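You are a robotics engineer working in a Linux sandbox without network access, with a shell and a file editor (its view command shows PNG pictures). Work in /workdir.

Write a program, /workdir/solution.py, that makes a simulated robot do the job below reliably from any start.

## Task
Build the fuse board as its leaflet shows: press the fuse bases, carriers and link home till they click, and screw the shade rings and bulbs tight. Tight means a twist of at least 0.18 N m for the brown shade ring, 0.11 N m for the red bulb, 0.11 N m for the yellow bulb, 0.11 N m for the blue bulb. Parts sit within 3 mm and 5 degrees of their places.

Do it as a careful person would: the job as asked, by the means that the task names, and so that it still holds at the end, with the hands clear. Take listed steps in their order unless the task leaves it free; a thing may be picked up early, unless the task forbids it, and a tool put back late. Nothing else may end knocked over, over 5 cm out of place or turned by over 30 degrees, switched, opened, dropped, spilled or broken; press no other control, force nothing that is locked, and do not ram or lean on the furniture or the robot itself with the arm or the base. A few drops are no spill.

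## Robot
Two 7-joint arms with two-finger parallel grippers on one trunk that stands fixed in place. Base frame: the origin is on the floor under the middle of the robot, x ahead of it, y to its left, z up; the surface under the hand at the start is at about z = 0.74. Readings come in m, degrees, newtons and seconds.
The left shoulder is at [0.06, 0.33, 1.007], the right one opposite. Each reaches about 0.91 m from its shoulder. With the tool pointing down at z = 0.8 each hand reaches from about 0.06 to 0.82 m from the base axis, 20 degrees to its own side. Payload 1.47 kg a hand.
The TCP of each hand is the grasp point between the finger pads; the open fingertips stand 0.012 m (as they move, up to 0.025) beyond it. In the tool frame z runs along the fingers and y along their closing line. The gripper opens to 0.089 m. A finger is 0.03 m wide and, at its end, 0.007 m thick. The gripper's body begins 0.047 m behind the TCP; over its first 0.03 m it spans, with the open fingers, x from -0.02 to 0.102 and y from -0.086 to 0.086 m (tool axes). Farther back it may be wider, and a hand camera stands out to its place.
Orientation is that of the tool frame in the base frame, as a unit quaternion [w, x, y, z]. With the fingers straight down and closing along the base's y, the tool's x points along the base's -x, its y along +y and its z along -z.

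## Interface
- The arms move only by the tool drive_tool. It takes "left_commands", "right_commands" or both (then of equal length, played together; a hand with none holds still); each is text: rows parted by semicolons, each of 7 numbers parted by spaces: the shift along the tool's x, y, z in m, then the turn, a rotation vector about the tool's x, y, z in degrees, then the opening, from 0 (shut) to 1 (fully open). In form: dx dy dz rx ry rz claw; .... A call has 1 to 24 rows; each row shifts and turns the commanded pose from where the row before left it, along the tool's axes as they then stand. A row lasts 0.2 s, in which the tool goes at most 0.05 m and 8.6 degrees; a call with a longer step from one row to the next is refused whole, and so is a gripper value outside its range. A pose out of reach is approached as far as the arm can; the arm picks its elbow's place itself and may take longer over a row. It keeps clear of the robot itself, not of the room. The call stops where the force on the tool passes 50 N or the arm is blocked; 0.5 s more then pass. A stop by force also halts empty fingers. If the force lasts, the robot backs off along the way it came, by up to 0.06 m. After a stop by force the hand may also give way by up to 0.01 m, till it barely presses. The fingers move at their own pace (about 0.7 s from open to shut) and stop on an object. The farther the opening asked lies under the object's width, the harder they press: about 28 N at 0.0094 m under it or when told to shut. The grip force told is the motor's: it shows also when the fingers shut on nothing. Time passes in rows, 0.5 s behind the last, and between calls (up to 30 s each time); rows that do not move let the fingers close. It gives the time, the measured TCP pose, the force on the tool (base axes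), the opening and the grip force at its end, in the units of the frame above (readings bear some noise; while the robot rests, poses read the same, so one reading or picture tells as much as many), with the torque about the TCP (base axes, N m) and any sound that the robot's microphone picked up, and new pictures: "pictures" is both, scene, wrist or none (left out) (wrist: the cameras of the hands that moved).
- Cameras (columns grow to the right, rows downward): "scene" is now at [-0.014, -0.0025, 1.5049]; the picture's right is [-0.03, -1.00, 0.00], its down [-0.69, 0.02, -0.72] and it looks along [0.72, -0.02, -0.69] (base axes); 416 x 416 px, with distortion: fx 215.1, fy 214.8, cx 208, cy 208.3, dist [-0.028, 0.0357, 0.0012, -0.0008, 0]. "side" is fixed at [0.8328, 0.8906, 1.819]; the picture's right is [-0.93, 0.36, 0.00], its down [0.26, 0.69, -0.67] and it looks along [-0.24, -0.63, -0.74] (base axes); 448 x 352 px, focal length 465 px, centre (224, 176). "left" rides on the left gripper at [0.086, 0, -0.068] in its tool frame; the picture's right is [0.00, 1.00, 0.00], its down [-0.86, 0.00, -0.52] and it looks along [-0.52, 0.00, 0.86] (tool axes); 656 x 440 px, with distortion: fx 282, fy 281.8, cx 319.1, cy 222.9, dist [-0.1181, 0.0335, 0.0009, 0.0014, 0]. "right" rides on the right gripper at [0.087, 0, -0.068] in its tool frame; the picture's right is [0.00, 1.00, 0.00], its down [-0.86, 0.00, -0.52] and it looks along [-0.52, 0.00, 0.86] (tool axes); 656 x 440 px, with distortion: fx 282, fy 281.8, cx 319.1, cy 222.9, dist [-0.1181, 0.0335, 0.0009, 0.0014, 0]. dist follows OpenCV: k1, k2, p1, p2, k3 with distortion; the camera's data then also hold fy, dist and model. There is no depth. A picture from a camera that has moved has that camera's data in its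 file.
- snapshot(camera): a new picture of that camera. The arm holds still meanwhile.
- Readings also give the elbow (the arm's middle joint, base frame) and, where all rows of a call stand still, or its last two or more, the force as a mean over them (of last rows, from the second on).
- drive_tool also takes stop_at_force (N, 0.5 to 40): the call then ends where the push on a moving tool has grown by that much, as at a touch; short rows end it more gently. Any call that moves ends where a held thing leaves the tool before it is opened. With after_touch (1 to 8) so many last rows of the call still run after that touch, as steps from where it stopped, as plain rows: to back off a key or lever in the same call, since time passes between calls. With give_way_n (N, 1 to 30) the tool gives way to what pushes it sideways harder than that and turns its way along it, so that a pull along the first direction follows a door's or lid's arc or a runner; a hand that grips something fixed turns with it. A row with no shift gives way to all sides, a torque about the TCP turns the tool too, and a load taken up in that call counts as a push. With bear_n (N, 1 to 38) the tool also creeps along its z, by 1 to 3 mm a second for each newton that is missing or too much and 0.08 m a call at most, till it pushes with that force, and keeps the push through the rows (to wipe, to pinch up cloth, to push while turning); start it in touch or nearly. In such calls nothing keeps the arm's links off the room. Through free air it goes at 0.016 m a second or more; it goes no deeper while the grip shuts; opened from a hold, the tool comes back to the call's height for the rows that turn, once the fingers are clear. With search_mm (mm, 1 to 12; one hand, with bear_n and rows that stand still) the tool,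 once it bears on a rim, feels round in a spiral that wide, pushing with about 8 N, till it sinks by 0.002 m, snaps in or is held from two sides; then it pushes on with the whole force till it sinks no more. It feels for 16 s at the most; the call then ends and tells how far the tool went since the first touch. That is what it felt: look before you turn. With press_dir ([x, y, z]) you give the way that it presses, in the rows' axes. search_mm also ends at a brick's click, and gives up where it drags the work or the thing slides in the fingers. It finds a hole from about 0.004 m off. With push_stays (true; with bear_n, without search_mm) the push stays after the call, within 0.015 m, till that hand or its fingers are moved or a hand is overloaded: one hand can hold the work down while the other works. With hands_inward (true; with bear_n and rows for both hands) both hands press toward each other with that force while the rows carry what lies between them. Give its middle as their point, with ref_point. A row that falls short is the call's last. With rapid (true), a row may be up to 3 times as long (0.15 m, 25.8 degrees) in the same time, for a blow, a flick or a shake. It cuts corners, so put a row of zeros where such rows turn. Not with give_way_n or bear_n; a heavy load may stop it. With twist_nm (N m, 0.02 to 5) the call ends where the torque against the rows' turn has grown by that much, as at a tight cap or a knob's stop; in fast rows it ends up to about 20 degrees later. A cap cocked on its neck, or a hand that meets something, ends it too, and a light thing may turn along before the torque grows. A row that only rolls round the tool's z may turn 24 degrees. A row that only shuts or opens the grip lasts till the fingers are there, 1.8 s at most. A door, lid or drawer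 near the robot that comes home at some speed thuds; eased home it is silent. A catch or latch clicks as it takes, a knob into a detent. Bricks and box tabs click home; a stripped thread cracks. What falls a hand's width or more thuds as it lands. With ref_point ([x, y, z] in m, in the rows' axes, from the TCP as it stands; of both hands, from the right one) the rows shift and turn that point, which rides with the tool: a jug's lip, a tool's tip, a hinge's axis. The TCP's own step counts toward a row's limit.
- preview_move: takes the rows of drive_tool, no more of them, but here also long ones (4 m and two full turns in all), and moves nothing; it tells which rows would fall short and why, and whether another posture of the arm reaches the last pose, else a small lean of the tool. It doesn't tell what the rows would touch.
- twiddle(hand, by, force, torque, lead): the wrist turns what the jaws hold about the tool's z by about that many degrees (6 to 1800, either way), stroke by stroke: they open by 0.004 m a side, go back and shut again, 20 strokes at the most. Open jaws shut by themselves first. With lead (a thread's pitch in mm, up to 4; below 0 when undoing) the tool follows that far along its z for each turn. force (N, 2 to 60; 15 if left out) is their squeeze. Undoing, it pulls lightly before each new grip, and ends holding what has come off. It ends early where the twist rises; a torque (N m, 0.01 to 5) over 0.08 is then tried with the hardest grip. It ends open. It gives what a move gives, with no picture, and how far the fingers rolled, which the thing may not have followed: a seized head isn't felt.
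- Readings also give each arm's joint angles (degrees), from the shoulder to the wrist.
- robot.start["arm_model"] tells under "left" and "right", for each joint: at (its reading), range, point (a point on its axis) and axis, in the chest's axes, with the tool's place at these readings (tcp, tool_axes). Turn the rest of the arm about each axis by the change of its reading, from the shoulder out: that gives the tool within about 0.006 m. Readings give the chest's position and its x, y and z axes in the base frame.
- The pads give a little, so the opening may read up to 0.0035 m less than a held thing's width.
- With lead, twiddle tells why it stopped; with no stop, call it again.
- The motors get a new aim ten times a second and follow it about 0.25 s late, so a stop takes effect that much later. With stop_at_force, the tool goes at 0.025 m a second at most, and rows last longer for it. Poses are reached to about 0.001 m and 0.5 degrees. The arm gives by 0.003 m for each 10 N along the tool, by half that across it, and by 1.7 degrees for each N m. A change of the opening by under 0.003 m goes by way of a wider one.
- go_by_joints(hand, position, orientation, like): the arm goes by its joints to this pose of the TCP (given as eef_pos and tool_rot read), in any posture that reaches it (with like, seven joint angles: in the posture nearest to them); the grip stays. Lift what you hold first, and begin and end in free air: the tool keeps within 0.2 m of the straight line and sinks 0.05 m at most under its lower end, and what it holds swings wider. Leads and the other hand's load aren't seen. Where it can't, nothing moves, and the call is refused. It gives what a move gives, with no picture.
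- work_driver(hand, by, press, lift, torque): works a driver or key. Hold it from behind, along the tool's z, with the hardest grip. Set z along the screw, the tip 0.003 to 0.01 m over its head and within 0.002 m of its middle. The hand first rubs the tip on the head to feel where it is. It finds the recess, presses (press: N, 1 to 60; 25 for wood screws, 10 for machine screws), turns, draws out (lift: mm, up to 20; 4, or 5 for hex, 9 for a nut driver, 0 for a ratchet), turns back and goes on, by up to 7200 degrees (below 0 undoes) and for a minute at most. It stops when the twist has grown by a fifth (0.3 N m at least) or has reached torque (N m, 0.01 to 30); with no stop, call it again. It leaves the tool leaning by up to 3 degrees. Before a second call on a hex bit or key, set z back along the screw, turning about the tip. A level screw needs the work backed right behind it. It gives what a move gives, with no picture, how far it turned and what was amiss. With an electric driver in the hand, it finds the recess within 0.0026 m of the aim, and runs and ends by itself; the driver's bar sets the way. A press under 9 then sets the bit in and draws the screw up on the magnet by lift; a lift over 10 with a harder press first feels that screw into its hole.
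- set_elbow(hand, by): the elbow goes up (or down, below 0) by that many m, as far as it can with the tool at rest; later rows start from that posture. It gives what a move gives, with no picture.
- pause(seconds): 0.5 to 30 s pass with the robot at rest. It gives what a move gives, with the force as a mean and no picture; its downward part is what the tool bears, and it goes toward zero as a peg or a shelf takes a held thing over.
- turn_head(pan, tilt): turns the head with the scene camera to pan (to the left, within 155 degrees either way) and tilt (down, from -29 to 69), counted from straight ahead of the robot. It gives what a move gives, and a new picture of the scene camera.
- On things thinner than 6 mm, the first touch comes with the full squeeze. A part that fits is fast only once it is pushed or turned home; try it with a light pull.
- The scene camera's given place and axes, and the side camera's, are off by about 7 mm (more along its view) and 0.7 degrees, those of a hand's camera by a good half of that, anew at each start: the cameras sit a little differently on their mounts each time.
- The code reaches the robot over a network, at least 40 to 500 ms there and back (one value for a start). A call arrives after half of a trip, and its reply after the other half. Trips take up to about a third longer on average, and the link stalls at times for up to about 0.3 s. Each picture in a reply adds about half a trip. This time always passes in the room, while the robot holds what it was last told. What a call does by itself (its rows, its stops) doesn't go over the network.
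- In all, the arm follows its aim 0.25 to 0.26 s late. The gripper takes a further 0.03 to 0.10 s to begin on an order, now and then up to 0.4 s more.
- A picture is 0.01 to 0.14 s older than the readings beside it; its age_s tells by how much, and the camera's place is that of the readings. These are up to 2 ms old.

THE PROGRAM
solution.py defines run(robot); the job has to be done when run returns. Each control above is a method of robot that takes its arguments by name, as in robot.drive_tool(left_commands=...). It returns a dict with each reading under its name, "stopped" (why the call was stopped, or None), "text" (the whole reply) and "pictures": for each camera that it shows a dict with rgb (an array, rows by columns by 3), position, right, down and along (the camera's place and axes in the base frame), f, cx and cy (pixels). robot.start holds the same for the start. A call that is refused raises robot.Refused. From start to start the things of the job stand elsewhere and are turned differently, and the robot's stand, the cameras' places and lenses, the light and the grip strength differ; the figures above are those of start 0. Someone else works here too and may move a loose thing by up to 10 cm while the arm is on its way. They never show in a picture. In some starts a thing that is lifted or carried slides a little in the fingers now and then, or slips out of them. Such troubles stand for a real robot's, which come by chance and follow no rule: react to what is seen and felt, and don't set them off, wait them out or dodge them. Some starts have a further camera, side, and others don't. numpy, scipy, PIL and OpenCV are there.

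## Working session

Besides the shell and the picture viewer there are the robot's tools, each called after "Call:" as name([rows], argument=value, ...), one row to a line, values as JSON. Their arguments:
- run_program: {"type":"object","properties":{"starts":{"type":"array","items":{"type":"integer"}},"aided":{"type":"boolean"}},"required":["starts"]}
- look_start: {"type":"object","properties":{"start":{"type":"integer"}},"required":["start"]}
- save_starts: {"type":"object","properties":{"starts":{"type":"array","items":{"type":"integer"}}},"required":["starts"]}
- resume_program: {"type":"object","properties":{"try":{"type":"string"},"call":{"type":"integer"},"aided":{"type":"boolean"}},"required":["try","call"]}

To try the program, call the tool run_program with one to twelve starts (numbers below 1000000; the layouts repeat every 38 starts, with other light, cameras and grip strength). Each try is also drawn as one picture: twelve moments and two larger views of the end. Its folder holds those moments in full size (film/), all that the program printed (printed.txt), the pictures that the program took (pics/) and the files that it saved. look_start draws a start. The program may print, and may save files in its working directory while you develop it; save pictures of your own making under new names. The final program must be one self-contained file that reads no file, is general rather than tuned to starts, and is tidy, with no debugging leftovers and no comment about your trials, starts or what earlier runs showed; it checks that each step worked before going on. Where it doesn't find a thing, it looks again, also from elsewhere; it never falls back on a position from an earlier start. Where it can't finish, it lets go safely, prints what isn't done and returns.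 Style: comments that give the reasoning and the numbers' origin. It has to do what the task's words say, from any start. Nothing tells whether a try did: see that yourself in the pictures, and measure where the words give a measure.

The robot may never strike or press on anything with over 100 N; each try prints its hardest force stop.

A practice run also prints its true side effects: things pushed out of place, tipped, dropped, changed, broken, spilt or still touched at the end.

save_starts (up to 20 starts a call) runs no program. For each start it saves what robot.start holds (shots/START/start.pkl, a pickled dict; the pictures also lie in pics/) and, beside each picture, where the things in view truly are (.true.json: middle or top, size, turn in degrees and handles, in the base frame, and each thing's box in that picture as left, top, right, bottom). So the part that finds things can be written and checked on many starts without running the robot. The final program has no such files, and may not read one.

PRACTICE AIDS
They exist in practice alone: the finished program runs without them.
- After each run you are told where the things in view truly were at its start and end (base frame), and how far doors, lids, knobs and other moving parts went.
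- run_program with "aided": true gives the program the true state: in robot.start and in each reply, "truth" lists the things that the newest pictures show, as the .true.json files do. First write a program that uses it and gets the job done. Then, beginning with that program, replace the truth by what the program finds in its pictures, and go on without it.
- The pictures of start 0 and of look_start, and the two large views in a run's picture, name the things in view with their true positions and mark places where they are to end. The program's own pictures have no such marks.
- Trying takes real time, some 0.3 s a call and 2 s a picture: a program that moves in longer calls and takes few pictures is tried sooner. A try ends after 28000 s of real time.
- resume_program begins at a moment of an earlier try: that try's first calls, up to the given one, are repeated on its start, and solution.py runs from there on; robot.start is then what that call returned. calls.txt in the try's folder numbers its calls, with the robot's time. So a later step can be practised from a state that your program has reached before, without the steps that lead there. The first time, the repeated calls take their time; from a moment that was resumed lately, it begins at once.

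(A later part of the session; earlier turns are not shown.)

Call:
run_program(starts=[1,2,4,7,8,9,10,11,13], aided=true)

```text
start 1: the program ran to its end; ended at 1485 s after 749 calls; force stops 0; side effects: none; picture: runs/024_start1/film.png
truly, at the start (base frame, m): cream lamp dome middle [0.424, -0.161, 0.759], turned 51.0 degrees; cream lamp dome middle [0.649, -0.431, 0.752], turned -78.0 degrees; cream lamp dome middle [0.459, -0.332, 0.764], turned -133.0 degrees; large fuse base middle [0.405, 0.18, 0.761], turned 147.0 degrees; large fuse carrier middle [0.403, 0.055, 0.759], turned -70.0 degrees; brown shade ring middle [0.577, -0.206, 0.758], turned 124.0 degrees; red bulb middle [0.713, -0.28, 0.792], turned 90.0 degrees; medium fuse base middle [0.513, 0.22, 0.765], turned -90.0 degrees; medium fuse carrier middle [0.501, 0.296, 0.771], turned 113.0 degrees; brown shade ring middle [0.529, -0.448, 0.746], turned -145.0 degrees; yellow bulb middle [0.734, -0.082, 0.789], turned 64.0 degrees; small fuse base middle [0.731, 0.36, 0.763], turned -71.0 degrees; small fuse carrier middle [0.718, 0.083, 0.764], turned 124.0 degrees; brown shade ring middle [0.619, -0.292, 0.758], turned 8.0 degrees; blue bulb middle [0.713, -0.204, 0.792], turned 90.0 degrees; black neutral link middle [0.575, 0.372, 0.763], turned -45.0 degrees
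truly, at the end (base frame, m): cream lamp dome middle [0.639, 0.11, 0.794], turned 167.0 degrees; cream lamp dome middle [0.637, -0.065, 0.794], turned -38.0 degrees; cream lamp dome middle [0.639, 0.022, 0.794], turned 163.0 degrees; large fuse base middle [0.538, 0.11, 0.797], turned 90.0 degrees; large fuse carrier middle [0.539, 0.11, 0.819], turned 90.0 degrees; brown shade ring middle [0.638, 0.109, 0.812], turned -54.0 degrees; red bulb middle [0.638, 0.109, 0.839], turned 69.0 degrees; medium fuse base middle [0.538, 0.023, 0.795], turned 90.0 degrees; medium fuse carrier middle [0.539, 0.023, 0.815], turned 90.0 degrees; brown shade ring middle [0.638, -0.065, 0.812], turned 55.0 degrees; yellow bulb middle [0.638, 0.022, 0.839], turned -58.0 degrees; small fuse base middle [0.538, -0.064, 0.793], turned -90.0 degrees; small fuse carrier middle [0.538, -0.064, 0.811], turned 90.0 degrees; brown shade ring middle [0.638, 0.022, 0.812], turned 167.0 degrees; blue bulb middle [0.638, -0.065, 0.839], turned 171.0 degrees; black neutral link middle [0.537, -0.123, 0.806], turned 90.0 degrees
fast 16 calls 748 cpu 70 MB 322 troubles 1

start 2: the program ran to its end; ended at 1495 s after 742 calls; force stops 0; side effects: none; picture: runs/024_start2/film.png
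truly, at the start (base frame, m): cream lamp dome middle [0.518, -0.208, 0.764], turned 4.0 degrees; cream lamp dome middle [0.414, -0.135, 0.758], turned -65.0 degrees; cream lamp dome middle [0.733, -0.438, 0.752], turned -100.0 degrees; large fuse base middle [0.423, 0.189, 0.763], turned 28.0 degrees; large fuse carrier middle [0.688, 0.209, 0.768], turned 126.0 degrees; brown shade ring middle [0.345, -0.31, 0.746], turned 57.0 degrees; red bulb middle [0.602, -0.2, 0.789], turned 31.0 degrees; medium fuse base middle [0.535, 0.22, 0.765], turned -94.0 degrees; medium fuse carrier middle [0.696, 0.366, 0.771], turned -10.0 degrees; brown shade ring middle [0.643, -0.338, 0.758], turned -24.0 degrees; yellow bulb middle [0.424, -0.228, 0.777], turned 29.0 degrees; small fuse base middle [0.477, 0.332, 0.763], turned -101.0 degrees; small fuse carrier middle [0.43, 0.051, 0.759], turned 177.0 degrees; brown shade ring middle [0.515, -0.463, 0.746], turned 114.0 degrees; blue bulb middle [0.73, -0.056, 0.789], turned 20.0 degrees; black neutral link middle [0.585, 0.293, 0.763], turned -11.0 degrees
truly, at the end (base frame, m): cream lamp dome middle [0.639, 0.024, 0.794], turned -70.0 degrees; cream lamp dome middle [0.639, 0.109, 0.794], turned -57.0 degrees; cream lamp dome middle [0.639, -0.064, 0.794], turned -82.0 degrees; large fuse base middle [0.539, 0.11, 0.797], turned -90.0 degrees; large fuse carrier middle [0.538, 0.11, 0.819], turned 90.0 degrees; brown shade ring middle [0.639, 0.023, 0.812], turned 15.0 degrees; red bulb middle [0.639, 0.11, 0.839], turned 145.0 degrees; medium fuse base middle [0.539, 0.023, 0.795], turned 90.0 degrees; medium fuse carrier middle [0.539, 0.023, 0.815], turned 90.0 degrees; brown shade ring middle [0.639, 0.11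, 0.812], turned 35.0 degrees; yellow bulb middle [0.639, 0.023, 0.839], turned 74.0 degrees; small fuse base middle [0.539, -0.064, 0.793], turned 90.0 degrees; small fuse carrier middle [0.539, -0.064, 0.811], turned -90.0 degrees; brown shade ring middle [0.639, -0.064, 0.812], turned -66.0 degrees; blue bulb middle [0.639, -0.064, 0.839], turned 120.0 degrees; black neutral link middle [0.539, -0.123, 0.806], turned -90.0 degrees
fast 16 calls 742 cpu 62 MB 320 troubles 1

start 4: the program ran to its end; ended at 1683 s after 785 calls; force stops 0; side effects: none; picture: runs/024_start4/film.png
truly, at the start (base frame, m): cream lamp dome middle [0.592, -0.43, 0.752], turned -164.0 degrees; cream lamp dome middle [0.421, -0.114, 0.759], turned 53.0 degrees; cream lamp dome middle [0.518, -0.317, 0.764], turned -87.0 degrees; large fuse base middle [0.533, 0.226, 0.767], turned 159.0 degrees; large fuse carrier middle [0.638, 0.22, 0.773], turned -90.0 degrees; brown shade ring middle [0.42, -0.385, 0.753], turned -50.0 degrees; red bulb middle [0.491, -0.209, 0.789], turned 52.0 degrees; medium fuse base middle [0.729, 0.07, 0.765], turned -146.0 degrees; medium fuse carrier middle [0.73, 0.222, 0.771], turned 8.0 degrees; brown shade ring middle [0.62, -0.213, 0.758], turned 113.0 degrees; yellow bulb middle [0.724, -0.429, 0.777], turned -154.0 degrees; small fuse base middle [0.411, 0.043, 0.751], turned 66.0 degrees; small fuse carrier middle [0.588, 0.333, 0.764], turned -130.0 degrees; brown shade ring middle [0.62, -0.357, 0.758], turned 90.0 degrees; blue bulb middle [0.729, -0.105, 0.789], turned -111.0 degrees; black neutral link middle [0.414, 0.272, 0.751], turned 55.0 degrees
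truly, at the end (base frame, m): cream lamp dome middle [0.64, -0.063, 0.794], turned -95.0 degrees; cream lamp dome middle [0.64, 0.111, 0.794], turned -172.0 degrees; cream lamp dome middle [0.638, 0.024, 0.794], turned -175.0 degrees; large fuse base middle [0.539, 0.11, 0.797], turned -90.0 degrees; large fuse carrier middle [0.54, 0.11, 0.819], turned -90.0 degrees; brown shade ring middle [0.639, -0.064, 0.812], turned -153.0 degrees; red bulb middle [0.639, 0.11, 0.839], turned 117.0 degrees; medium fuse base middle [0.539, 0.023, 0.795], turned -90.0 degrees; medium fuse carrier middle [0.54, 0.023, 0.815], turned 90.0 degrees; brown shade ring middle [0.639, 0.11, 0.812], turned -70.0 degrees; yellow bulb middle [0.639, 0.023, 0.839], turned -132.0 degrees; small fuse base middle [0.539, -0.064, 0.793], turned 90.0 degrees; small fuse carrier middle [0.54, -0.064, 0.811], turned -90.0 degrees; brown shade ring middle [0.639, 0.023, 0.812], turned 88.0 degrees; blue bulb middle [0.639, -0.064, 0.839], turned 82.0 degrees; black neutral link middle [0.539, -0.123, 0.806], turned -90.0 degrees
fast 16 calls 784 cpu 68 MB 320 troubles 1

start 7: the program ran to its end; ended at 1299 s after 713 calls; force stops 0; side effects: none; picture: runs/024_start7/film.png
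truly, at the start (base frame, m): cream lamp dome middle [0.422, -0.305, 0.759], turned 94.0 degrees; cream lamp dome middle [0.413, 0.021, 0.758], turned -90.0 degrees; cream lamp dome middle [0.476, -0.394, 0.764], turned 100.0 degrees; large fuse base middle [0.513, 0.287, 0.767], turned -90.0 degrees; large fuse carrier middle [0.599, 0.22, 0.768], turned -169.0 degrees; brown shade ring middle [0.432, -0.212, 0.755], turned -96.0 degrees; red bulb middle [0.616, -0.3, 0.789], turned 109.0 degrees; medium fuse base middle [0.531, 0.211, 0.765], turned -157.0 degrees; medium fuse carrier middle [0.41, 0.241, 0.759], turned -133.0 degrees; brown shade ring middle [0.561, -0.393, 0.758], turned -61.0 degrees; yellow bulb middle [0.713, -0.356, 0.792], turned 90.0 degrees; small fuse base middle [0.415, 0.159, 0.757], turned 54.0 degrees; small fuse carrier middle [0.717, 0.369, 0.764], turned 89.0 degrees; brown shade ring middle [0.68, -0.446, 0.746], turned 130.0 degrees; blue bulb middle [0.519, -0.207, 0.789], turned 136.0 degrees; black neutral link middle [0.726, 0.287, 0.772], turned -90.0 degrees
truly, at the end (base frame, m): cream lamp dome middle [0.637, 0.024, 0.794], turned -70.0 degrees; cream lamp dome middle [0.637, 0.11, 0.794], turned -78.0 degrees; cream lamp dome middle [0.637, -0.064, 0.794], turned 74.0 degrees; large fuse base middle [0.537, 0.11, 0.797], turned -90.0 degrees; large fuse carrier middle [0.537, 0.11, 0.819], turned 90.0 degrees; brown shade ring middle [0.637, 0.11, 0.812], turned -174.0 degrees; red bulb middle [0.637, 0.11, 0.839], turned -127.0 degrees; medium fuse base middle [0.537, 0.023, 0.795], turned -90.0 degrees; medium fuse carrier middle [0.537, 0.023, 0.815], turned 90.0 degrees; brown shade ring middle [0.637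, 0.023, 0.812], turned 173.0 degrees; yellow bulb middle [0.637, 0.023, 0.839], turned -68.0 degrees; small fuse base middle [0.537, -0.064, 0.793], turned -90.0 degrees; small fuse carrier middle [0.537, -0.064, 0.811], turned 90.0 degrees; brown shade ring middle [0.637, -0.064, 0.812], turned 111.0 degrees; blue bulb middle [0.637, -0.064, 0.839], turned -165.0 degrees; black neutral link middle [0.537, -0.123, 0.806], turned -90.0 degrees
fast 16 calls 713 cpu 61 MB 322 troubles 0

start 8: the program ran to its end; ended at 1648 s after 767 calls; force stops 0; side effects: none; picture: runs/024_start8/film.png
truly, at the start (base frame, m): cream lamp dome middle [0.41, -0.348, 0.752], turned 88.0 degrees; cream lamp dome middle [0.42, -0.083, 0.759], turned -41.0 degrees; cream lamp dome middle [0.529, -0.366, 0.764], turned 3.0 degrees; large fuse base middle [0.401, 0.183, 0.755], turned -163.0 degrees; large fuse carrier middle [0.729, 0.122, 0.771], turned -179.0 degrees; brown shade ring middle [0.61, -0.237, 0.758], turned 17.0 degrees; red bulb middle [0.73, -0.416, 0.777], turned -146.0 degrees; medium fuse base middle [0.525, 0.218, 0.765], turned -26.0 degrees; medium fuse carrier middle [0.669, 0.389, 0.769], turned -110.0 degrees; brown shade ring middle [0.469, -0.217, 0.758], turned 83.0 degrees; yellow bulb middle [0.507, -0.444, 0.777], turned 109.0 degrees; small fuse base middle [0.513, 0.294, 0.763], turned -75.0 degrees; small fuse carrier middle [0.638, 0.287, 0.773], turned -90.0 degrees; brown shade ring middle [0.615, -0.387, 0.758], turned -67.0 degrees; blue bulb middle [0.744, -0.117, 0.789], turned 6.0 degrees; black neutral link middle [0.742, 0.356, 0.77], turned 24.0 degrees
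truly, at the end (base frame, m): cream lamp dome middle [0.638, -0.063, 0.794], turned -153.0 degrees; cream lamp dome middle [0.638, 0.11, 0.794], turned -94.0 degrees; cream lamp dome middle [0.638, 0.023, 0.794], turned -38.0 degrees; large fuse base middle [0.538, 0.11, 0.797], turned 90.0 degrees; large fuse carrier middle [0.539, 0.11, 0.819], turned -90.0 degrees; brown shade ring middle [0.638, 0.11, 0.812], turned 7.0 degrees; red bulb middle [0.638, 0.11, 0.839], turned 163.0 degrees; medium fuse base middle [0.538, 0.023, 0.795], turned -90.0 degrees; medium fuse carrier middle [0.538, 0.023, 0.815], turned 90.0 degrees; brown shade ring middle [0.638, 0.023, 0.812], turned -63.0 degrees; yellow bulb middle [0.638, 0.023, 0.839], turned 172.0 degrees; small fuse base middle [0.538, -0.064, 0.793], turned -90.0 degrees; small fuse carrier middle [0.539, -0.064, 0.811], turned -90.0 degrees; brown shade ring middle [0.638, -0.064, 0.812], turned 164.0 degrees; blue bulb middle [0.638, -0.064, 0.839], turned -134.0 degrees; black neutral link middle [0.538, -0.123, 0.806], turned -90.0 degrees
fast 16 calls 767 cpu 66 MB 327 troubles 2

start 9: the program ran to its end; ended at 1429 s after 780 calls; force stops 0; side effects: none; picture: runs/024_start9/film.png
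truly, at the start (base frame, m): cream lamp dome middle [0.433, -0.275, 0.761], turned 60.0 degrees; cream lamp dome middle [0.726, -0.492, 0.752], turned 104.0 degrees; cream lamp dome middle [0.479, -0.454, 0.761], turned 137.0 degrees; large fuse base middle [0.504, 0.267, 0.767], turned 6.0 degrees; large fuse carrier middle [0.423, 0.06, 0.759], turned 152.0 degrees; brown shade ring middle [0.583, -0.521, 0.746], turned 94.0 degrees; red bulb middle [0.736, -0.131, 0.789], turned -42.0 degrees; medium fuse base middle [0.416, -0.048, 0.76], turned 107.0 degrees; medium fuse carrier middle [0.671, 0.287, 0.766], turned -98.0 degrees; brown shade ring middle [0.638, -0.333, 0.758], turned 90.0 degrees; yellow bulb middle [0.713, -0.406, 0.792], turned 90.0 degrees; small fuse base middle [0.424, 0.176, 0.758], turned 146.0 degrees; small fuse carrier middle [0.738, 0.021, 0.766], turned 34.0 degrees; brown shade ring middle [0.651, -0.501, 0.746], turned -1.0 degrees; blue bulb middle [0.552, -0.298, 0.789], turned 155.0 degrees; black neutral link middle [0.723, 0.168, 0.763], turned 0.0 degrees
truly, at the end (base frame, m): cream lamp dome middle [0.638, 0.059, 0.794], turned -8.0 degrees; cream lamp dome middle [0.636, -0.114, 0.794], turned 130.0 degrees; cream lamp dome middle [0.638, -0.028, 0.794], turned -133.0 degrees; large fuse base middle [0.538, 0.06, 0.797], turned 90.0 degrees; large fuse carrier middle [0.538, 0.06, 0.819], turned 90.0 degrees; brown shade ring middle [0.637, -0.115, 0.812], turned -92.0 degrees; red bulb middle [0.638, 0.059, 0.839], turned 101.0 degrees; medium fuse base middle [0.537, -0.027, 0.795], turned 90.0 degrees; medium fuse carrier middle [0.537, -0.027, 0.815], turned -90.0 degrees; brown shade ring middle [0.638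, 0.059, 0.812], turned 150.0 degrees; yellow bulb middle [0.637, -0.028, 0.839], turned 171.0 degrees; small fuse base middle [0.537, -0.114, 0.793], turned 90.0 degrees; small fuse carrier middle [0.537, -0.114, 0.811], turned -90.0 degrees; brown shade ring middle [0.637, -0.028, 0.812], turned 28.0 degrees; blue bulb middle [0.637, -0.115, 0.839], turned -147.0 degrees; black neutral link middle [0.537, -0.173, 0.806], turned 90.0 degrees
fast 16 calls 780 cpu 83 MB 320 troubles 9

start 10: the program ran to its end; ended at 1527 s after 744 calls; force stops 0; side effects: none; picture: runs/024_start10/film.png
truly, at the start (base frame, m): cream lamp dome middle [0.426, -0.352, 0.758], turned -137.0 degrees; cream lamp dome middle [0.42, -0.018, 0.759], turned -172.0 degrees; cream lamp dome middle [0.409, -0.127, 0.752], turned -87.0 degrees; large fuse base middle [0.713, 0.278, 0.767], turned 74.0 degrees; large fuse carrier middle [0.728, 0.144, 0.771], turned 174.0 degrees; brown shade ring middle [0.311, -0.212, 0.746], turned -43.0 degrees; red bulb middle [0.576, -0.395, 0.777], turned -92.0 degrees; medium fuse base middle [0.409, 0.343, 0.758], turned -28.0 degrees; medium fuse carrier middle [0.638, 0.405, 0.773], turned -90.0 degrees; brown shade ring middle [0.538, -0.291, 0.758], turned 3.0 degrees; yellow bulb middle [0.728, -0.042, 0.789], turned -58.0 degrees; small fuse base middle [0.412, 0.148, 0.757], turned -117.0 degrees; small fuse carrier middle [0.573, 0.402, 0.764], turned 46.0 degrees; brown shade ring middle [0.712, -0.406, 0.746], turned 44.0 degrees; blue bulb middle [0.486, -0.208, 0.789], turned -87.0 degrees; black neutral link middle [0.736, 0.395, 0.763], turned -143.0 degrees
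truly, at the end (base frame, m): cream lamp dome middle [0.636, -0.015, 0.794], turned -57.0 degrees; cream lamp dome middle [0.636, 0.159, 0.794], turned 158.0 degrees; cream lamp dome middle [0.636, 0.072, 0.794], turned 3.0 degrees; large fuse base middle [0.537, 0.159, 0.797], turned 90.0 degrees; large fuse carrier middle [0.538, 0.159, 0.819], turned -90.0 degrees; brown shade ring middle [0.637, 0.072, 0.812], turned -145.0 degrees; red bulb middle [0.637, 0.159, 0.839], turned -140.0 degrees; medium fuse base middle [0.537, 0.072, 0.795], turned 90.0 degrees; medium fuse carrier middle [0.538, 0.072, 0.815], turned -90.0 degrees; brown shade ring middle [0.637, 0.159, 0.812], turned 143.0 degrees; yellow bulb middle [0.637, 0.072, 0.839], turned 151.0 degrees; small fuse base middle [0.537, -0.015, 0.793], turned 90.0 degrees; small fuse carrier middle [0.538, -0.015, 0.811], turned 90.0 degrees; brown shade ring middle [0.637, -0.015, 0.812], turned 78.0 degrees; blue bulb middle [0.637, -0.015, 0.839], turned -27.0 degrees; black neutral link middle [0.537, -0.074, 0.806], turned 90.0 degrees
fast 16 calls 744 cpu 77 MB 320 troubles 0

start 11: the program ran to its end; ended at 1360 s after 726 calls; force stops 0; side effects: none; picture: runs/024_start11/film.png
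truly, at the start (base frame, m): cream lamp dome middle [0.571, -0.349, 0.764], turned -91.0 degrees; cream lamp dome middle [0.407, -0.137, 0.752], turned 17.0 degrees; cream lamp dome middle [0.488, -0.387, 0.764], turned -97.0 degrees; large fuse base middle [0.419, 0.045, 0.763], turned 120.0 degrees; large fuse carrier middle [0.658, 0.219, 0.772], turned -144.0 degrees; brown shade ring middle [0.573, -0.211, 0.758], turned 73.0 degrees; red bulb middle [0.576, -0.281, 0.789], turned 84.0 degrees; medium fuse base middle [0.547, 0.356, 0.765], turned -63.0 degrees; medium fuse carrier middle [0.638, 0.355, 0.773], turned -90.0 degrees; brown shade ring middle [0.589, -0.452, 0.746], turned -56.0 degrees; yellow bulb middle [0.716, -0.422, 0.777], turned 17.0 degrees; small fuse base middle [0.407, 0.303, 0.751], turned 80.0 degrees; small fuse carrier middle [0.747, 0.368, 0.768], turned -179.0 degrees; brown shade ring middle [0.334, -0.26, 0.746], turned 25.0 degrees; blue bulb middle [0.738, -0.164, 0.789], turned -12.0 degrees; black neutral link middle [0.415, 0.261, 0.751], turned 105.0 degrees
truly, at the end (base frame, m): cream lamp dome middle [0.637, 0.022, 0.794], turned 119.0 degrees; cream lamp dome middle [0.639, 0.11, 0.794], turned -15.0 degrees; cream lamp dome middle [0.638, -0.065, 0.794], turned -131.0 degrees; large fuse base middle [0.538, 0.11, 0.797], turned 90.0 degrees; large fuse carrier middle [0.538, 0.11, 0.819], turned 90.0 degrees; brown shade ring middle [0.638, 0.109, 0.812], turned -123.0 degrees; red bulb middle [0.638, 0.109, 0.839], turned -146.0 degrees; medium fuse base middle [0.537, 0.023, 0.795], turned 90.0 degrees; medium fuse carrier middle [0.538, 0.023, 0.815], turned -90.0 degrees; brown shade ring middle [0.637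, -0.065, 0.812], turned -58.0 degrees; yellow bulb middle [0.637, 0.022, 0.839], turned -142.0 degrees; small fuse base middle [0.537, -0.064, 0.793], turned 90.0 degrees; small fuse carrier middle [0.537, -0.064, 0.811], turned 90.0 degrees; brown shade ring middle [0.637, 0.022, 0.812], turned -113.0 degrees; blue bulb middle [0.637, -0.065, 0.839], turned -52.0 degrees; black neutral link middle [0.537, -0.123, 0.806], turned 89.0 degrees
fast 16 calls 726 cpu 67 MB 322 troubles 1

start 13: the program ran to its end; ended at 425 s after 223 calls; force stops 0; side effects: none; picture: runs/024_start13/film.png
truly, at the start (base frame, m): cream lamp dome middle [0.415, 0.048, 0.758], turned 107.0 degrees; cream lamp dome middle [0.427, -0.115, 0.76], turned 17.0 degrees; cream lamp dome middle [0.453, -0.383, 0.761], turned -153.0 degrees; large fuse base middle [0.513, 0.287, 0.767], turned -90.0 degrees; large fuse carrier middle [0.637, 0.365, 0.773], turned 66.0 degrees; brown shade ring middle [0.734, -0.079, 0.758], turned -82.0 degrees; red bulb middle [0.507, -0.279, 0.789], turned 21.0 degrees; medium fuse base middle [0.726, 0.184, 0.765], turned -15.0 degrees; medium fuse carrier middle [0.414, 0.171, 0.754], turned 0.0 degrees; brown shade ring middle [0.5, -0.469, 0.746], turned 83.0 degrees; yellow bulb middle [0.711, -0.43, 0.777], turned 163.0 degrees; small fuse base middle [0.41, 0.338, 0.751], turned 56.0 degrees; small fuse carrier middle [0.426, 0.269, 0.759], turned 168.0 degrees; brown shade ring middle [0.438, -0.28, 0.757], turned -3.0 degrees; blue bulb middle [0.74, -0.148, 0.789], turned -108.0 degrees; black neutral link middle [0.68, 0.306, 0.763], turned 49.0 degrees
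truly, at the end (base frame, m): cream lamp dome middle [0.415, 0.048, 0.758], turned 107.0 degrees; cream lamp dome middle [0.427, -0.115, 0.76], turned 17.0 degrees; cream lamp dome middle [0.453, -0.383, 0.761], turned -153.0 degrees; large fuse base middle [0.538, 0.11, 0.797], turned -90.0 degrees; large fuse carrier middle [0.538, 0.11, 0.819], turned -90.0 degrees; brown shade ring middle [0.734, -0.079, 0.758], turned -82.0 degrees; red bulb middle [0.507, -0.279, 0.789], turned 21.0 degrees; medium fuse base middle [0.538, 0.023, 0.795], turned -90.0 degrees; medium fuse carrier middle [0.363, 0.154, 0.755], turned -90.0 degrees; brown shade ring middle [0.5, -0.469, 0.746], turned 83.0 degrees; yellow bulb middle [0.711, -0.43, 0.777], turned 163.0 degrees; small fuse base middle [0.538, -0.064, 0.793], turned -90.0 degrees; small fuse carrier middle [0.426, 0.269, 0.759], turned 168.0 degrees; brown shade ring middle [0.438, -0.28, 0.757], turned -3.0 degrees; blue bulb middle [0.74, -0.148, 0.789], turned -108.0 degrees; black neutral link middle [0.538, -0.123, 0.806], turned 90.0 degrees
fast 5 calls 223 cpu 65 MB 322 troubles 36
```

```bash
cd /workdir; ls; ls runs | tail -20; wc -l src/*.py; cat runs/024_start13/notes.txt | cut -c1-220 | tail -90
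```

```text
data
dev
mk.sh
pics
runs
shots
solution.py
src
start0
tmp
018_start0
019_start0
020_start0
021_start0
022_start3
023_start0
023_start12
023_start27
023_start3
023_start5
023_start6
024_start1
024_start10
024_start11
024_start13
024_start2
024_start4
024_start7
024_start8
024_start9
   119 src/m0_base.py
   186 src/m1_models.py
   101 src/m2_arm.py
    56 src/m3_terrain.py
   237 src/m4_view.py
   255 src/m5_find.py
   224 src/m6_motion.py
   173 src/m7_plan.py
   387 src/m8_job.py
    82 src/x_debug.py
    17 src/x_leg.py
    54 src/x_survey.py
    10 src/x_track.py
  1901 total
198 lowered [ 0.03 -0.4   9.62] [-0.7 -0.3  0.3]
199 pressed 18 [537.7 110.2 852.3] True [ 3.4  0.  -0.4]
205 board 0.82 [ 0.03 -0.07 -0.  ] -0.00
205 seat 0.74 [ 0.03 -0.06  0.73] 0.41
205 move medium fuse carrier right 66.00 53.85 60.00 True 10.47 0.00
212 confirm 0.72 (0.77 0.21)
215 gap 0.00
219 grip 0.62 [-0.44  0.09 -0.28] [-0.    0.47  0.  ]
221 down [ 0.1  -0.64  0.71]
223 move medium fuse carrier left 14.00 39.61 0.00 False 1.30 0.00
PRINT Trying again: no clear way for the right arm
223 move medium fuse carrier left 14.00 39.61 0.00 False 1.30 0.00
PRINT Trying again: no clear way for the right arm
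223 move medium fuse carrier left 14.00 39.61 0.00 False 1.30 0.00
PRINT Trying again: no clear way for the right arm
223 move medium fuse carrier left 14.00 39.61 0.00 False 1.30 0.00
PRINT Trying again: no clear way for the right arm
223 move medium fuse carrier left 14.00 39.61 0.00 False 1.30 0.00
PRINT Trying again: no clear way for the right arm
223 move medium fuse carrier left 14.00 39.61 0.00 False 1.30 0.00
PRINT Trying again: no clear way for the right arm
223 move medium fuse carrier left 14.00 39.61 0.00 False 1.30 0.00
PRINT Trying again: no clear way for the right arm
223 move medium fuse carrier left 14.00 39.61 0.00 False 1.30 0.00
PRINT Trying again: no clear way for the right arm
223 move medium fuse carrier left 14.00 39.61 0.00 False 1.30 0.00
PRINT Trying again: no clear way for the right arm
223 move medium fuse carrier left 14.00 39.61 0.00 False 1.30 0.00
PRINT Trying again: no clear way for the right arm
223 move medium fuse carrier left 14.00 39.61 0.00 False 1.30 0.00
PRINT Trying again: no clear way for the right arm
223 move medium fuse carrier left 14.00 39.61 0.00 False 1.30 0.00
PRINT Trying again: no clear way for the right arm
223 move medium fuse carrier left 14.00 39.61 0.00 False 1.30 0.00
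PRINT Trying again: no clear way for the right arm
223 move medium fuse carrier left 14.00 39.61 0.00 False 1.30 0.00
PRINT Trying again: no clear way for the right arm
223 move medium fuse carrier left 14.00 39.61 0.00 False 1.30 0.00
PRINT Trying again: no clear way for the right arm
223 move medium fuse carrier left 14.00 39.61 0.00 False 1.30 0.00
PRINT Trying again: no clear way for the right arm
223 move medium fuse carrier left 14.00 39.61 0.00 False 1.30 0.00
PRINT Trying again: no clear way for the right arm
223 move medium fuse carrier left 14.00 39.61 0.00 False 1.30 0.00
PRINT Trying again: no clear way for the right arm
223 move medium fuse carrier left 14.00 39.61 0.00 False 1.30 0.00
PRINT Trying again: no clear way for the right arm
223 move medium fuse carrier left 14.00 39.61 0.00 False 1.30 0.00
PRINT Trying again: no clear way for the right arm
223 move medium fuse carrier left 14.00 39.61 0.00 False 1.30 0.00
PRINT Trying again: no clear way for the right arm
223 move medium fuse carrier left 14.00 39.61 0.00 False 1.30 0.00
PRINT Trying again: no clear way for the right arm
223 move medium fuse carrier left 14.00 39.61 0.00 False 1.30 0.00
PRINT Trying again: no clear way for the right arm
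223 move medium fuse carrier left 14.00 39.61 0.00 False 1.30 0.00
PRINT Trying again: no clear way for the right arm
223 move medium fuse carrier left 14.00 39.61 0.00 False 1.30 0.00
PRINT Trying again: no clear way for the right arm
223 move medium fuse carrier left 14.00 39.61 0.00 False 1.30 0.00
PRINT Trying again: no clear way for the right arm
223 move medium fuse carrier left 14.00 39.61 0.00 False 1.30 0.00
PRINT Trying again: no clear way for the right arm
223 move medium fuse carrier left 14.00 39.61 0.00 False 1.30 0.00
PRINT Trying again: no clear way for the right arm
223 move medium fuse carrier left 14.00 39.61 0.00 False 1.30 0.00
PRINT Trying again: no clear way for the right arm
223 move medium fuse carrier left 14.00 39.61 0.00 False 1.30 0.00
PRINT Trying again: no clear way for the right arm
223 move medium fuse carrier left 14.00 39.61 0.00 False 1.30 0.00
PRINT Trying again: no clear way for the right arm
223 move medium fuse carrier left 14.00 39.61 0.00 False 1.30 0.00
PRINT Trying again: no clear way for the right arm
223 move medium fuse carrier left 14.00 39.61 0.00 False 1.30 0.00
PRINT Trying again: no clear way for the right arm
223 move medium fuse carrier left 14.00 39.61 0.00 False 1.30 0.00
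PRINT Trying again: no clear way for the right arm
223 move medium fuse carrier left 14.00 39.61 0.00 False 1.30 0.00
PRINT Trying again: no clear way for the right arm
223 move medium fuse carrier left 14.00 39.61 0.00 False 1.30 0.00
PRINT Trying again: no clear way for the right arm
PRINT Traceback (most recent call last):
  File "solution.py", line 1797, in run
    job.build(); job.withdraw()
    ~~~~~~~~~^^
  File "solution.py", line 1728, in build
    raise Trouble(f'no way was found to finish the {STAGES[stage]}')
<run_path>.Trouble: no way was found to finish the link and carriers

PRINT fast 5 calls 223 cpu 65 MB 322 troubles 36
```

```bash
cd /workdir; cat src/m0_base.py src/m1_models.py
```

```text
"""Builds the fuse board in the leaflet's order: bases, link and carriers, domes, rings, bulbs.

The hand cameras are calibrated on the board's print, and the parts are found by matching their
shapes to several pictures. Each part is picked with a grip that also suits its place; where there
is none, it is first set down elsewhere, turned or within the other arm's reach.

Lengths are in mm, angles in degrees, poses are 4x4 matrices in the robot's base frame.
"""
import itertools
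import re

import cv2
import numpy as np
from scipy import ndimage
from scipy.spatial.transform import Rotation

cv2.setNumThreads(1)
X, Y, Z = np.eye(3)
inv = np.linalg.inv


class Trouble(Exception):
    """A step did not go as planned; the job looks again and makes a new plan."""


# ---------------------------------------------------------------- geometry

def length(v):
    return np.sqrt(np.sum(np.square(v), axis=-1))


def unit(v):
    return v / np.maximum(length(v), 1e-9)[..., None]


def dot(a, b):
    return np.sum(a * b, axis=-1)


def shift(offset):
    pose = np.broadcast_to(np.eye(4), np.shape(offset)[:-1] + (4, 4)).copy()
    pose[..., :3, 3] = offset
    return pose


def turn(axis, degrees=1.0):
    """Rotation by axis * degrees (both may be arrays) about the origin."""
    vector = np.radians(degrees)[..., None] * np.asarray(axis, float)
    pose = shift(np.zeros(vector.shape))
    pose[..., :3, :3] = Rotation.from_rotvec(vector.reshape(-1, 3)).as_matrix().reshape(vector.shape + (3,))
    return pose


def turn_about(point, axis, degrees=1.0):
    return shift(point) @ turn(axis, degrees) @ shift(-np.asarray(point))


def turn_of(pose):
    """The rotation vector of a pose, in degrees."""
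    return np.degrees(Rotation.from_matrix(pose[..., :3, :3]).as_rotvec())


def quaternion(pose):
    return np.roll(Rotation.from_matrix(pose[:3, :3]).as_quat(), 1).tolist()


def origin(pose):
    return pose[..., :3, 3]


def moved(pose, points):
    return points @ np.swapaxes(pose[..., :3, :3], -1, -2) + pose[..., None, :3, 3]


def lean(pose):
    """How far a pose's z axis is from pointing up."""
    return np.degrees(np.arccos(np.clip(pose[..., 2, 2], -1, 1)))


def grid(*axes):
    return np.stack(np.meshgrid(*axes, indexing='ij'), -1).reshape(-1, len(axes)).astype(float)


def spread_out(points, count):
    """A choice of points, each as far as can be from those before it."""
    chosen, gaps = [], length(points)
    for _ in range(count):
        chosen.append(points[np.argmax(gaps)])
        gaps = np.minimum(gaps if chosen[1:] else np.inf, length(points - chosen[-1]))
    return np.array(chosen)


def upright(directions):
    """The least turns that bring the directions to point up."""
    axes = unit(np.cross(directions + 1e-6 * X, Z))
    return turn(axes, np.degrees(np.arccos(np.clip(unit(directions)[..., 2], -1, 1))))


def corners(box):
    return grid(box[0:2], box[2:4], box[4:6])


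def segment(a, b, count):
    """Points along a straight edge, clear of its ends, each with the edge's direction."""
    a, b = np.asarray(a, float), np.asarray(b, float)
    points = a + (np.arange(count)[:, None] + 0.5) / count * (b - a)
    return np.hstack([points, np.tile(unit(b - a), (count, 1))])


def circle(radius, z, count, centre=(0, 0)):
    a = np.arange(count) * 2 * np.pi / count
    c, s = np.cos(a), np.sin(a)
    return np.c_[centre[0] + radius * c, centre[1] + radius * s, 0 * a + z, -s, c, 0 * a]


def rectangle(centre, half_x, half_y, spacing):
    ring = np.array(centre) + np.array([(-1, -1, 0), (1, -1, 0), (1, 1, 0), (-1, 1, 0)]) * (half_x, half_y, 0)
    return np.vstack([segment(a, b, int(length(b - a) / spacing) + 2) for a, b in zip(ring, np.roll(ring, -1, 0))])


# ---------------------------------------------------------------- the kit and the bench, as measured

UNSURE, LIGHT, DARK, GREY, RED, YELLOW, BLUE, BARE, BEIGE = range(9)  # what a pixel shows; brass is yellow
VOXELS = (100, 100, 90)  # 1 mm cells about a shape's middle


class Shape:
    """A solid made of boxes (x0, x1, y0, y1, z0, z1), or turned from a profile of (radius, z) points.
    Paint is a list of (box, colour); marks are edges that are only printed or sunk into the surface."""

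    def __init__(self, colour, boxes=(), profile=(), creases=(), paint=(), marks=(), roundings=(0,)):
        self.colour, self.boxes, self.profile = colour, np.array(boxes, float), np.array(profile, float)
        self.round = len(profile) > 0
        cells = grid(*[np.arange(n) - n / 2 + 0.5 for n in VOXELS])
        within = lambda box, radius=0.0: length(cells - np.clip(cells, box[0::2] + radius, box[1::2] - radius)) <= 0.85 * radius
        edges = [np.hstack([mark, np.tile(np.r_[Z, Z, 0], (len(mark), 1))]) for mark in marks]
        if self.round:
            section = np.zeros((900, 720), np.uint8)
            cv2.fillPoly(section, [np.round(10 * (self.profile + (0, 45))).astype(np.int32)], 1)
            solid = section[(10 * (cells[:, 2] + 45)).astype(int), (10 * length(cells[:, :2])).astype(int)] > 0
            self.hull = np.vstack([circle(r, z, 24)[:, :3] for r, z in profile])
            edges += [np.hstack([circle(*profile[i], 28), np.zeros((28, 7))]) for i in creases]
        else:
            solid = np.any([within(box, radius) for box, radius in zip(self.boxes, roundings)], 0)
            self.hull = np.vstack([corners(box) for box in self.boxes])
            for (box, radius), axis, sides in itertools.product(zip(self.boxes, roundings), range(3), grid((0, 1), (0, 1))):
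                box, across = box.reshape(3, 2) + (radius, -radius), [(axis + 1) % 3, (axis + 2) % 3]
                ends = box.T.copy()
                ends[:, across] = box[across, sides.astype(int)]
                if np.ptp(box[axis]) > 4:  # each edge point carries the normals of its two faces, and its rounding
                    points = segment(*ends, int(np.ptp(box[axis]) / 5) + 2)
                    normals = np.eye(3)[across] * (2 * sides[:, None] - 1)
                    edges.append(np.hstack([points, np.tile(np.r_[normals.ravel(), radius], (len(points), 1))]))
        colours = solid * np.uint8(colour)
        for box, tint in paint:
            colours[solid & within(np.array(box))] = tint
        self.cells = colours.reshape(VOXELS)
        self.edges = np.vstack(edges) if edges else np.zeros((0, 13))
        skin = solid & ~np.all([np.roll(self.cells, s, a) for a in range(3) for s in (-1, 1)], 0).ravel()
        self.skin, self.skin_colours = cells[skin], colours[skin]
        self.sparse = np.vstack([self.hull, self.skin[::len(self.skin) // 90]])
        self.radius = length(self.hull).max()
        probes = np.random.default_rng(0).uniform(self.hull.min(0) - 7, self.hull.max(0) + 7, (4000, 3))
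        near = lambda gap: self.contains(probes[:, None] + gap * unit(grid(*[(-1, 0, 1)] * 3)))
        self.core = spread_out(probes[near(0.9).all(1)], 70)  # points inside it, and points 3 to 6 mm outside
        self.shell = spread_out(probes[near(6).any(1) & ~near(3).any(1)], 70)

    def contains(self, points):
        index = np.clip(points + np.array(VOXELS) / 2, 0, np.array(VOXELS) - 1).astype(int)
        return self.cells[index[..., 0], index[..., 1], index[..., 2]] > 0

    def outline(self, eye):
        """The edge points (with directions) that can be seen from a point in the shape's frame."""
        edges, sight = self.edges, unit(eye - self.edges[:, :3])
        if self.round:  # add the points where the line of sight grazes the curved wall
            a, b = self.profile, np.roll(self.profile, -1, 0)
            r, z = np.vstack([0.75 * a + 0.25 * b, 0.25 * a + 0.75 * b]).T
            dr, dz = np.tile(unit(b - a), (2, 1)).T
            cosine = (dz * r - dr * (z - eye[2])) / (dz * length(eye[:2]) + 1e-9)
            edges = edges[:, :6]
            for side in (-1, 1):
                angle = np.arctan2(eye[1], eye[0]) + side * np.arccos(np.clip(cosine, -1, 1))
                c, s = np.cos(angle), np.sin(angle)
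                edges = np.vstack([edges, np.c_[r * c, r * s, z, dr * c, dr * s, dz][(abs(cosine) < 1) & (dz > 0)]])
            if self.colour >= RED:  # a bulb's glass is a ball, whose outline is a circle from any side
                near = 22 / length(eye - GLOBE)
                rim = carried(shift(GLOBE) @ inv(upright(eye - GLOBE)), circle(22 * np.sqrt(1 - near ** 2), 22 * near, 36))
                edges = np.vstack([edges[edges[:, 2] < 3], rim[rim[:, 2] > 3]])
        else:
            first, second = dot(sight, edges[:, 6:9])[:, None], dot(sight, edges[:, 9:12])[:, None]
            grazed = unit(np.where(first * second < 0, abs(second) * edges[:, 6:9] + abs(first) * edges[:, 9:12], edges[:, 6:9] + edges[:, 9:12]))
            edges = np.hstack([edges[:, :3] + edges[:, 12:] * grazed, edges[:, 3:6]])[np.maximum(first, second)[:, 0] > 0.05]
        rays = edges[:, None, :3] + unit(eye - edges[:, :3])[:, None] * np.arange(1.5, 70, 1.5)[:, None]
        return edges[self.contains(rays).sum(1) < (3 if self.round else 2)]


class Kind:
    """What a part is and how it is fitted. `homes` are its places in the board's frame. It meets the rim
    of its place `entry` mm above home, and the thread, if it has one, `thread` mm above. `faces` are
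    the boxes that the pads may close on, each with its axis; `stances` the turns in which it can be set down."""

    def __init__(self, name, stage, shape, homes, entry, faces, stances, thread=0.0, twist=0.0):
        self.name, self.stage, self.shape, self.homes = name, stage, shape, homes
        self.entry, self.stances, self.thread, self.twist = entry, turn(stances), thread, twist
        self.perches = []  # poses on the board in which it may be set down too
        self.grips = np.concatenate([grips_on(shape, axis, np.array(box)) for axis, box in faces])
        self.symmetry = turn(Z, np.arange(0, 360, 15 if shape.round else 180))
        ups = np.vstack([circle(np.sin(a), np.cos(a), int(24 * np.sin(a)) + 1)[:, :3] for a in np.radians(np.arange(0, 181, 15))])
        if shape.round:  # the ways it may lie, 15 degrees apart; long parts do not stand on end
            self.rests = inv(upright(ups[ups[:, 2] > -0.3]))
        else:
            ups = ups[(abs(ups[:, 1]) < 0.55) & (ups[:, 0] > -0.01) & (ups[:, 2] > (-2 if stage else -0.1))]
            self.rests = (turn(Z, np.arange(0, 360, 15))[:, None] @ upright(ups)).reshape(-1, 4, 4)

    def oddness(self, poses):
        """0 where the part leans as it usually does (the mat's edge adds up to 20 degrees), up to 1 where not."""
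        usual = np.r_[0, lean(self.stances) * (self.stage in (1, 4))]
        return np.clip(abs(lean(poses)[..., None] - usual).min(-1) / 15 - 1.2, 0, 1)


def centred(width, depth, z0, z1, y=0.0):
    return -width / 2, width / 2, y - depth / 2, y + depth / 2, z0, z1


# The board's frame has its origin in the middle of the board's top, x away from the robot.
COLUMNS = {RED: 105.2, YELLOW: 18.1, BLUE: -69.1}
FUSE_ROW, TAB_ROW, LAMP_ROW, NEUTRAL = -45.15, 11.85, 55.0, -128.0
TABLE_TOP, MAT_TOP = -42.0, -30.0
GLOBE = np.array([0, 0, 14.6])  # the middle of a bulb's glass
STAGES = 'bases', 'link and carriers', 'domes', 'rings', 'bulbs'


def base_kind(name, column, width, depth, height):
    """A block with two brass-lined slots in its top."""
    top, pitch = height / 2, 0.3 * depth
    marks = [rectangle((0, y, top + 0.2), 3.8, 5.9, 3) for y in (-pitch, pitch)]
    shape = Shape(LIGHT, [centred(width, depth, -top, top)], marks=marks, roundings=(0.6,))
    faces = [(axis, shape.boxes[0]) for axis in (X, Y, Z, -Z)]
    return Kind(name, 0, shape, [shift((FUSE_ROW, column, top)) @ turn(Z, 90)], 8.5, faces, [0 * X, 90 * X, 90 * Y])


def carrier_kind(name, column, floor, width, depth, plate, label):
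    """Two blades 12 long, a plate, and a handle 18 high; `floor` is the top of what it plugs into."""
    top, handle = (30 + plate) / 2, (14, 0.65 * depth)
    boxes = [centred(width, depth, 12 - top, top - 18), centred(*handle, top - 18, top)]
    blades = [centred(2, 12, -top, 12 - top, y) for y in np.array([-0.3, 0.3]) * (depth + 4)]
    paint = [(blade, YELLOW) for blade in blades] + [(centred(7.6, 20, top - 1, top), label)]
    shape = Shape(DARK if label == DARK else LIGHT, boxes + blades, paint=paint, roundings=(1.1, 2.5, 0.2, 0.2),
                  marks=[rectangle((0, 0, top + 0.2), 3.8, 10, 3)] * (label != DARK))
    faces = [(axis, box) for box in shape.boxes[:2] for axis in (X, Y)] + [(axis, shape.boxes[0]) for axis in (Z, -Z)]
    # It rests on the plate's edge and either the handle or, unless it is as narrow as the link, the blades.
    tilts = np.degrees([np.arctan2(18, (handle[0] - width) / 2), np.arctan2(12, width / 2 - 1)])[:1 if label == DARK else 2]
    kind = Kind(name, 1, shape, [shift((FUSE_ROW, column, floor + top - 12)) @ turn(Z, 90)], 12, faces, np.outer(tilts, Y))
    if depth < 55:  # the pads span a short one's blades, so it can be held between those and the handle as it lies
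        for axis, angle in itertools.product((Z, -Z), (-10, 10)):
            grips = grips_on(shape, axis, np.array(centred(8, 28, -top, top)))
            grips['tool'], grips['cost'] = turn(Y, angle) @ grips['tool'], grips['cost'] + 3.5
            kind.grips = np.r_[kind.grips, grips[grips['cost'] < 5]]
    if label == DARK:  # laid across its block, the link has room under its ends for a hand that comes in low
        kind.perches = [shift((FUSE_ROW, column, floor + 10.7)) @ turn(Z, yaw) @ shift(-6 * X) @ kind.stances[0] for yaw in (0, 180)]
    return kind


def bulb_kind(name, colour):
    globe = [(22 * np.cos(a), GLOBE[2] + 22 * np.sin(a)) for a in np.radians(np.arange(-30, 91, 15))]
    profile = [(0, -36.5), (9, -36.5), (13, -32), (13, -16), (13.8, -12), (16.7, -4), (18.8, 1)] + globe[1:]
    shape = Shape(colour, profile=profile, paint=[(centred(40, 40, -40, -16), GREY)])
    home = shift((LAMP_ROW, COLUMNS[colour], 57))
    return Kind(name, 4, shape, [home], 21, [(Y, centred(16, 44, 6.6, 22.6))], [0 * Y, 77 * Y], thread=9.6, twist=0.11)


def kit():
    holders = lambda z: [shift((LAMP_ROW, y, z)) for y in COLUMNS.values()]
    dome = Shape(LIGHT, creases=(0, 1, 4, 5), profile=[(25.3, -12), (28.8, -12), (28.8, 0), (28.2, 6),
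                                                       (24.9, 12), (19.6, 12), (19.6, 9), (25, 4)])
    ring = Shape(DARK, creases=(0, 1, 4, 5), profile=[(19.2, -6.5), (23.5, -6.5), (25.3, -5), (25.3, 5), (23.5, 6.5), (19.2, 6.5)])
    return [base_kind('large fuse base', COLUMNS[RED], 40, 86, 30),
            base_kind('medium fuse base', COLUMNS[YELLOW], 33, 70, 26),
            base_kind('small fuse base', COLUMNS[BLUE], 27, 56, 22),
            carrier_kind('neutral link', NEUTRAL, 18, 22, 52, 6, DARK),
            carrier_kind('large fuse carrier', COLUMNS[RED], 30, 38, 82, 8, RED),
            carrier_kind('medium fuse carrier', COLUMNS[YELLOW], 26, 31, 66, 8, YELLOW),
            carrier_kind('small fuse carrier', COLUMNS[BLUE], 22, 25, 52, 8, BLUE),
            Kind('lamp dome', 2, dome, holders(12), 41, [(Y, centred(6, 57.2, -8, 3))], [0 * Y, 94 * Y]),
            Kind('shade ring', 3, ring, holders(30), 17, [(Y, centred(6, 50, -5, 5))], [0 * Y], thread=6.6, twist=0.18),
            bulb_kind('red bulb', RED), bulb_kind('yellow bulb', YELLOW), bulb_kind('blue bulb', BLUE)]


# What stands fixed round the board, in its frame, each box with the surface that a camera sees on it.
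UNKNOWN, TABLE, MAT, BOARD, WOOD = range(5)
BENCH = [((-385, 190, -520, 700, -60, TABLE_TOP), TABLE), ((-140, 190, -400, 400, -42, MAT_TOP), MAT),
         ((-100, 100, -155, 155, -30, 0), BOARD),
         ((-113, -101, -62, 62, -30, -20), WOOD), ((101, 113, -62, 62, -30, -20), WOOD),  # the board's stops
         ((-50, 50, 156, 168, -30, -20), WOOD), ((-50, 50, -168, -156, -30, -20), WOOD),
         ((180, 190, -400, 400, -30, -5), WOOD), ((108, 152, -385, -185, -30, -12), WOOD),  # rail, bulb rack
         ((47, 63, 337, 363, -30, -16), WOOD), ((47, 63, 269, 295, -30, -16), WOOD),  # rests for the carriers
         ((47, 63, 202, 228, -30, -16), WOOD), ((135, 151, 269, 295, -30, -16), WOOD),
         ((-73, -17, -140, -116, 0, 18), UNKNOWN),  # the neutral block
         ((-156, 282, 409, 700, -42, 14), UNKNOWN), ((-140, 270, 445, 690, -42, 45), UNKNOWN)]  # bin, cloths in it
SHELF_END, SHELF_FACE = -15.0, -540.0  # a tall shelf fills the corner short of this x and y
MAT_COLOUR = -0.38, -0.02, -0.42  # log of red/green, blue/green and green, less the table's
RACK_HOLES = (130, -209), (130, -285), (130, -361)
HOLDER_STEPS = (24.0, 6.6), (18.5, 41.0)  # radius and height of a lamp holder's flange and tube
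LEAFLET_FOOT, LEAFLET_SLOPE = 192.0, 1.7  # the leaflets lean back from behind the rail
```

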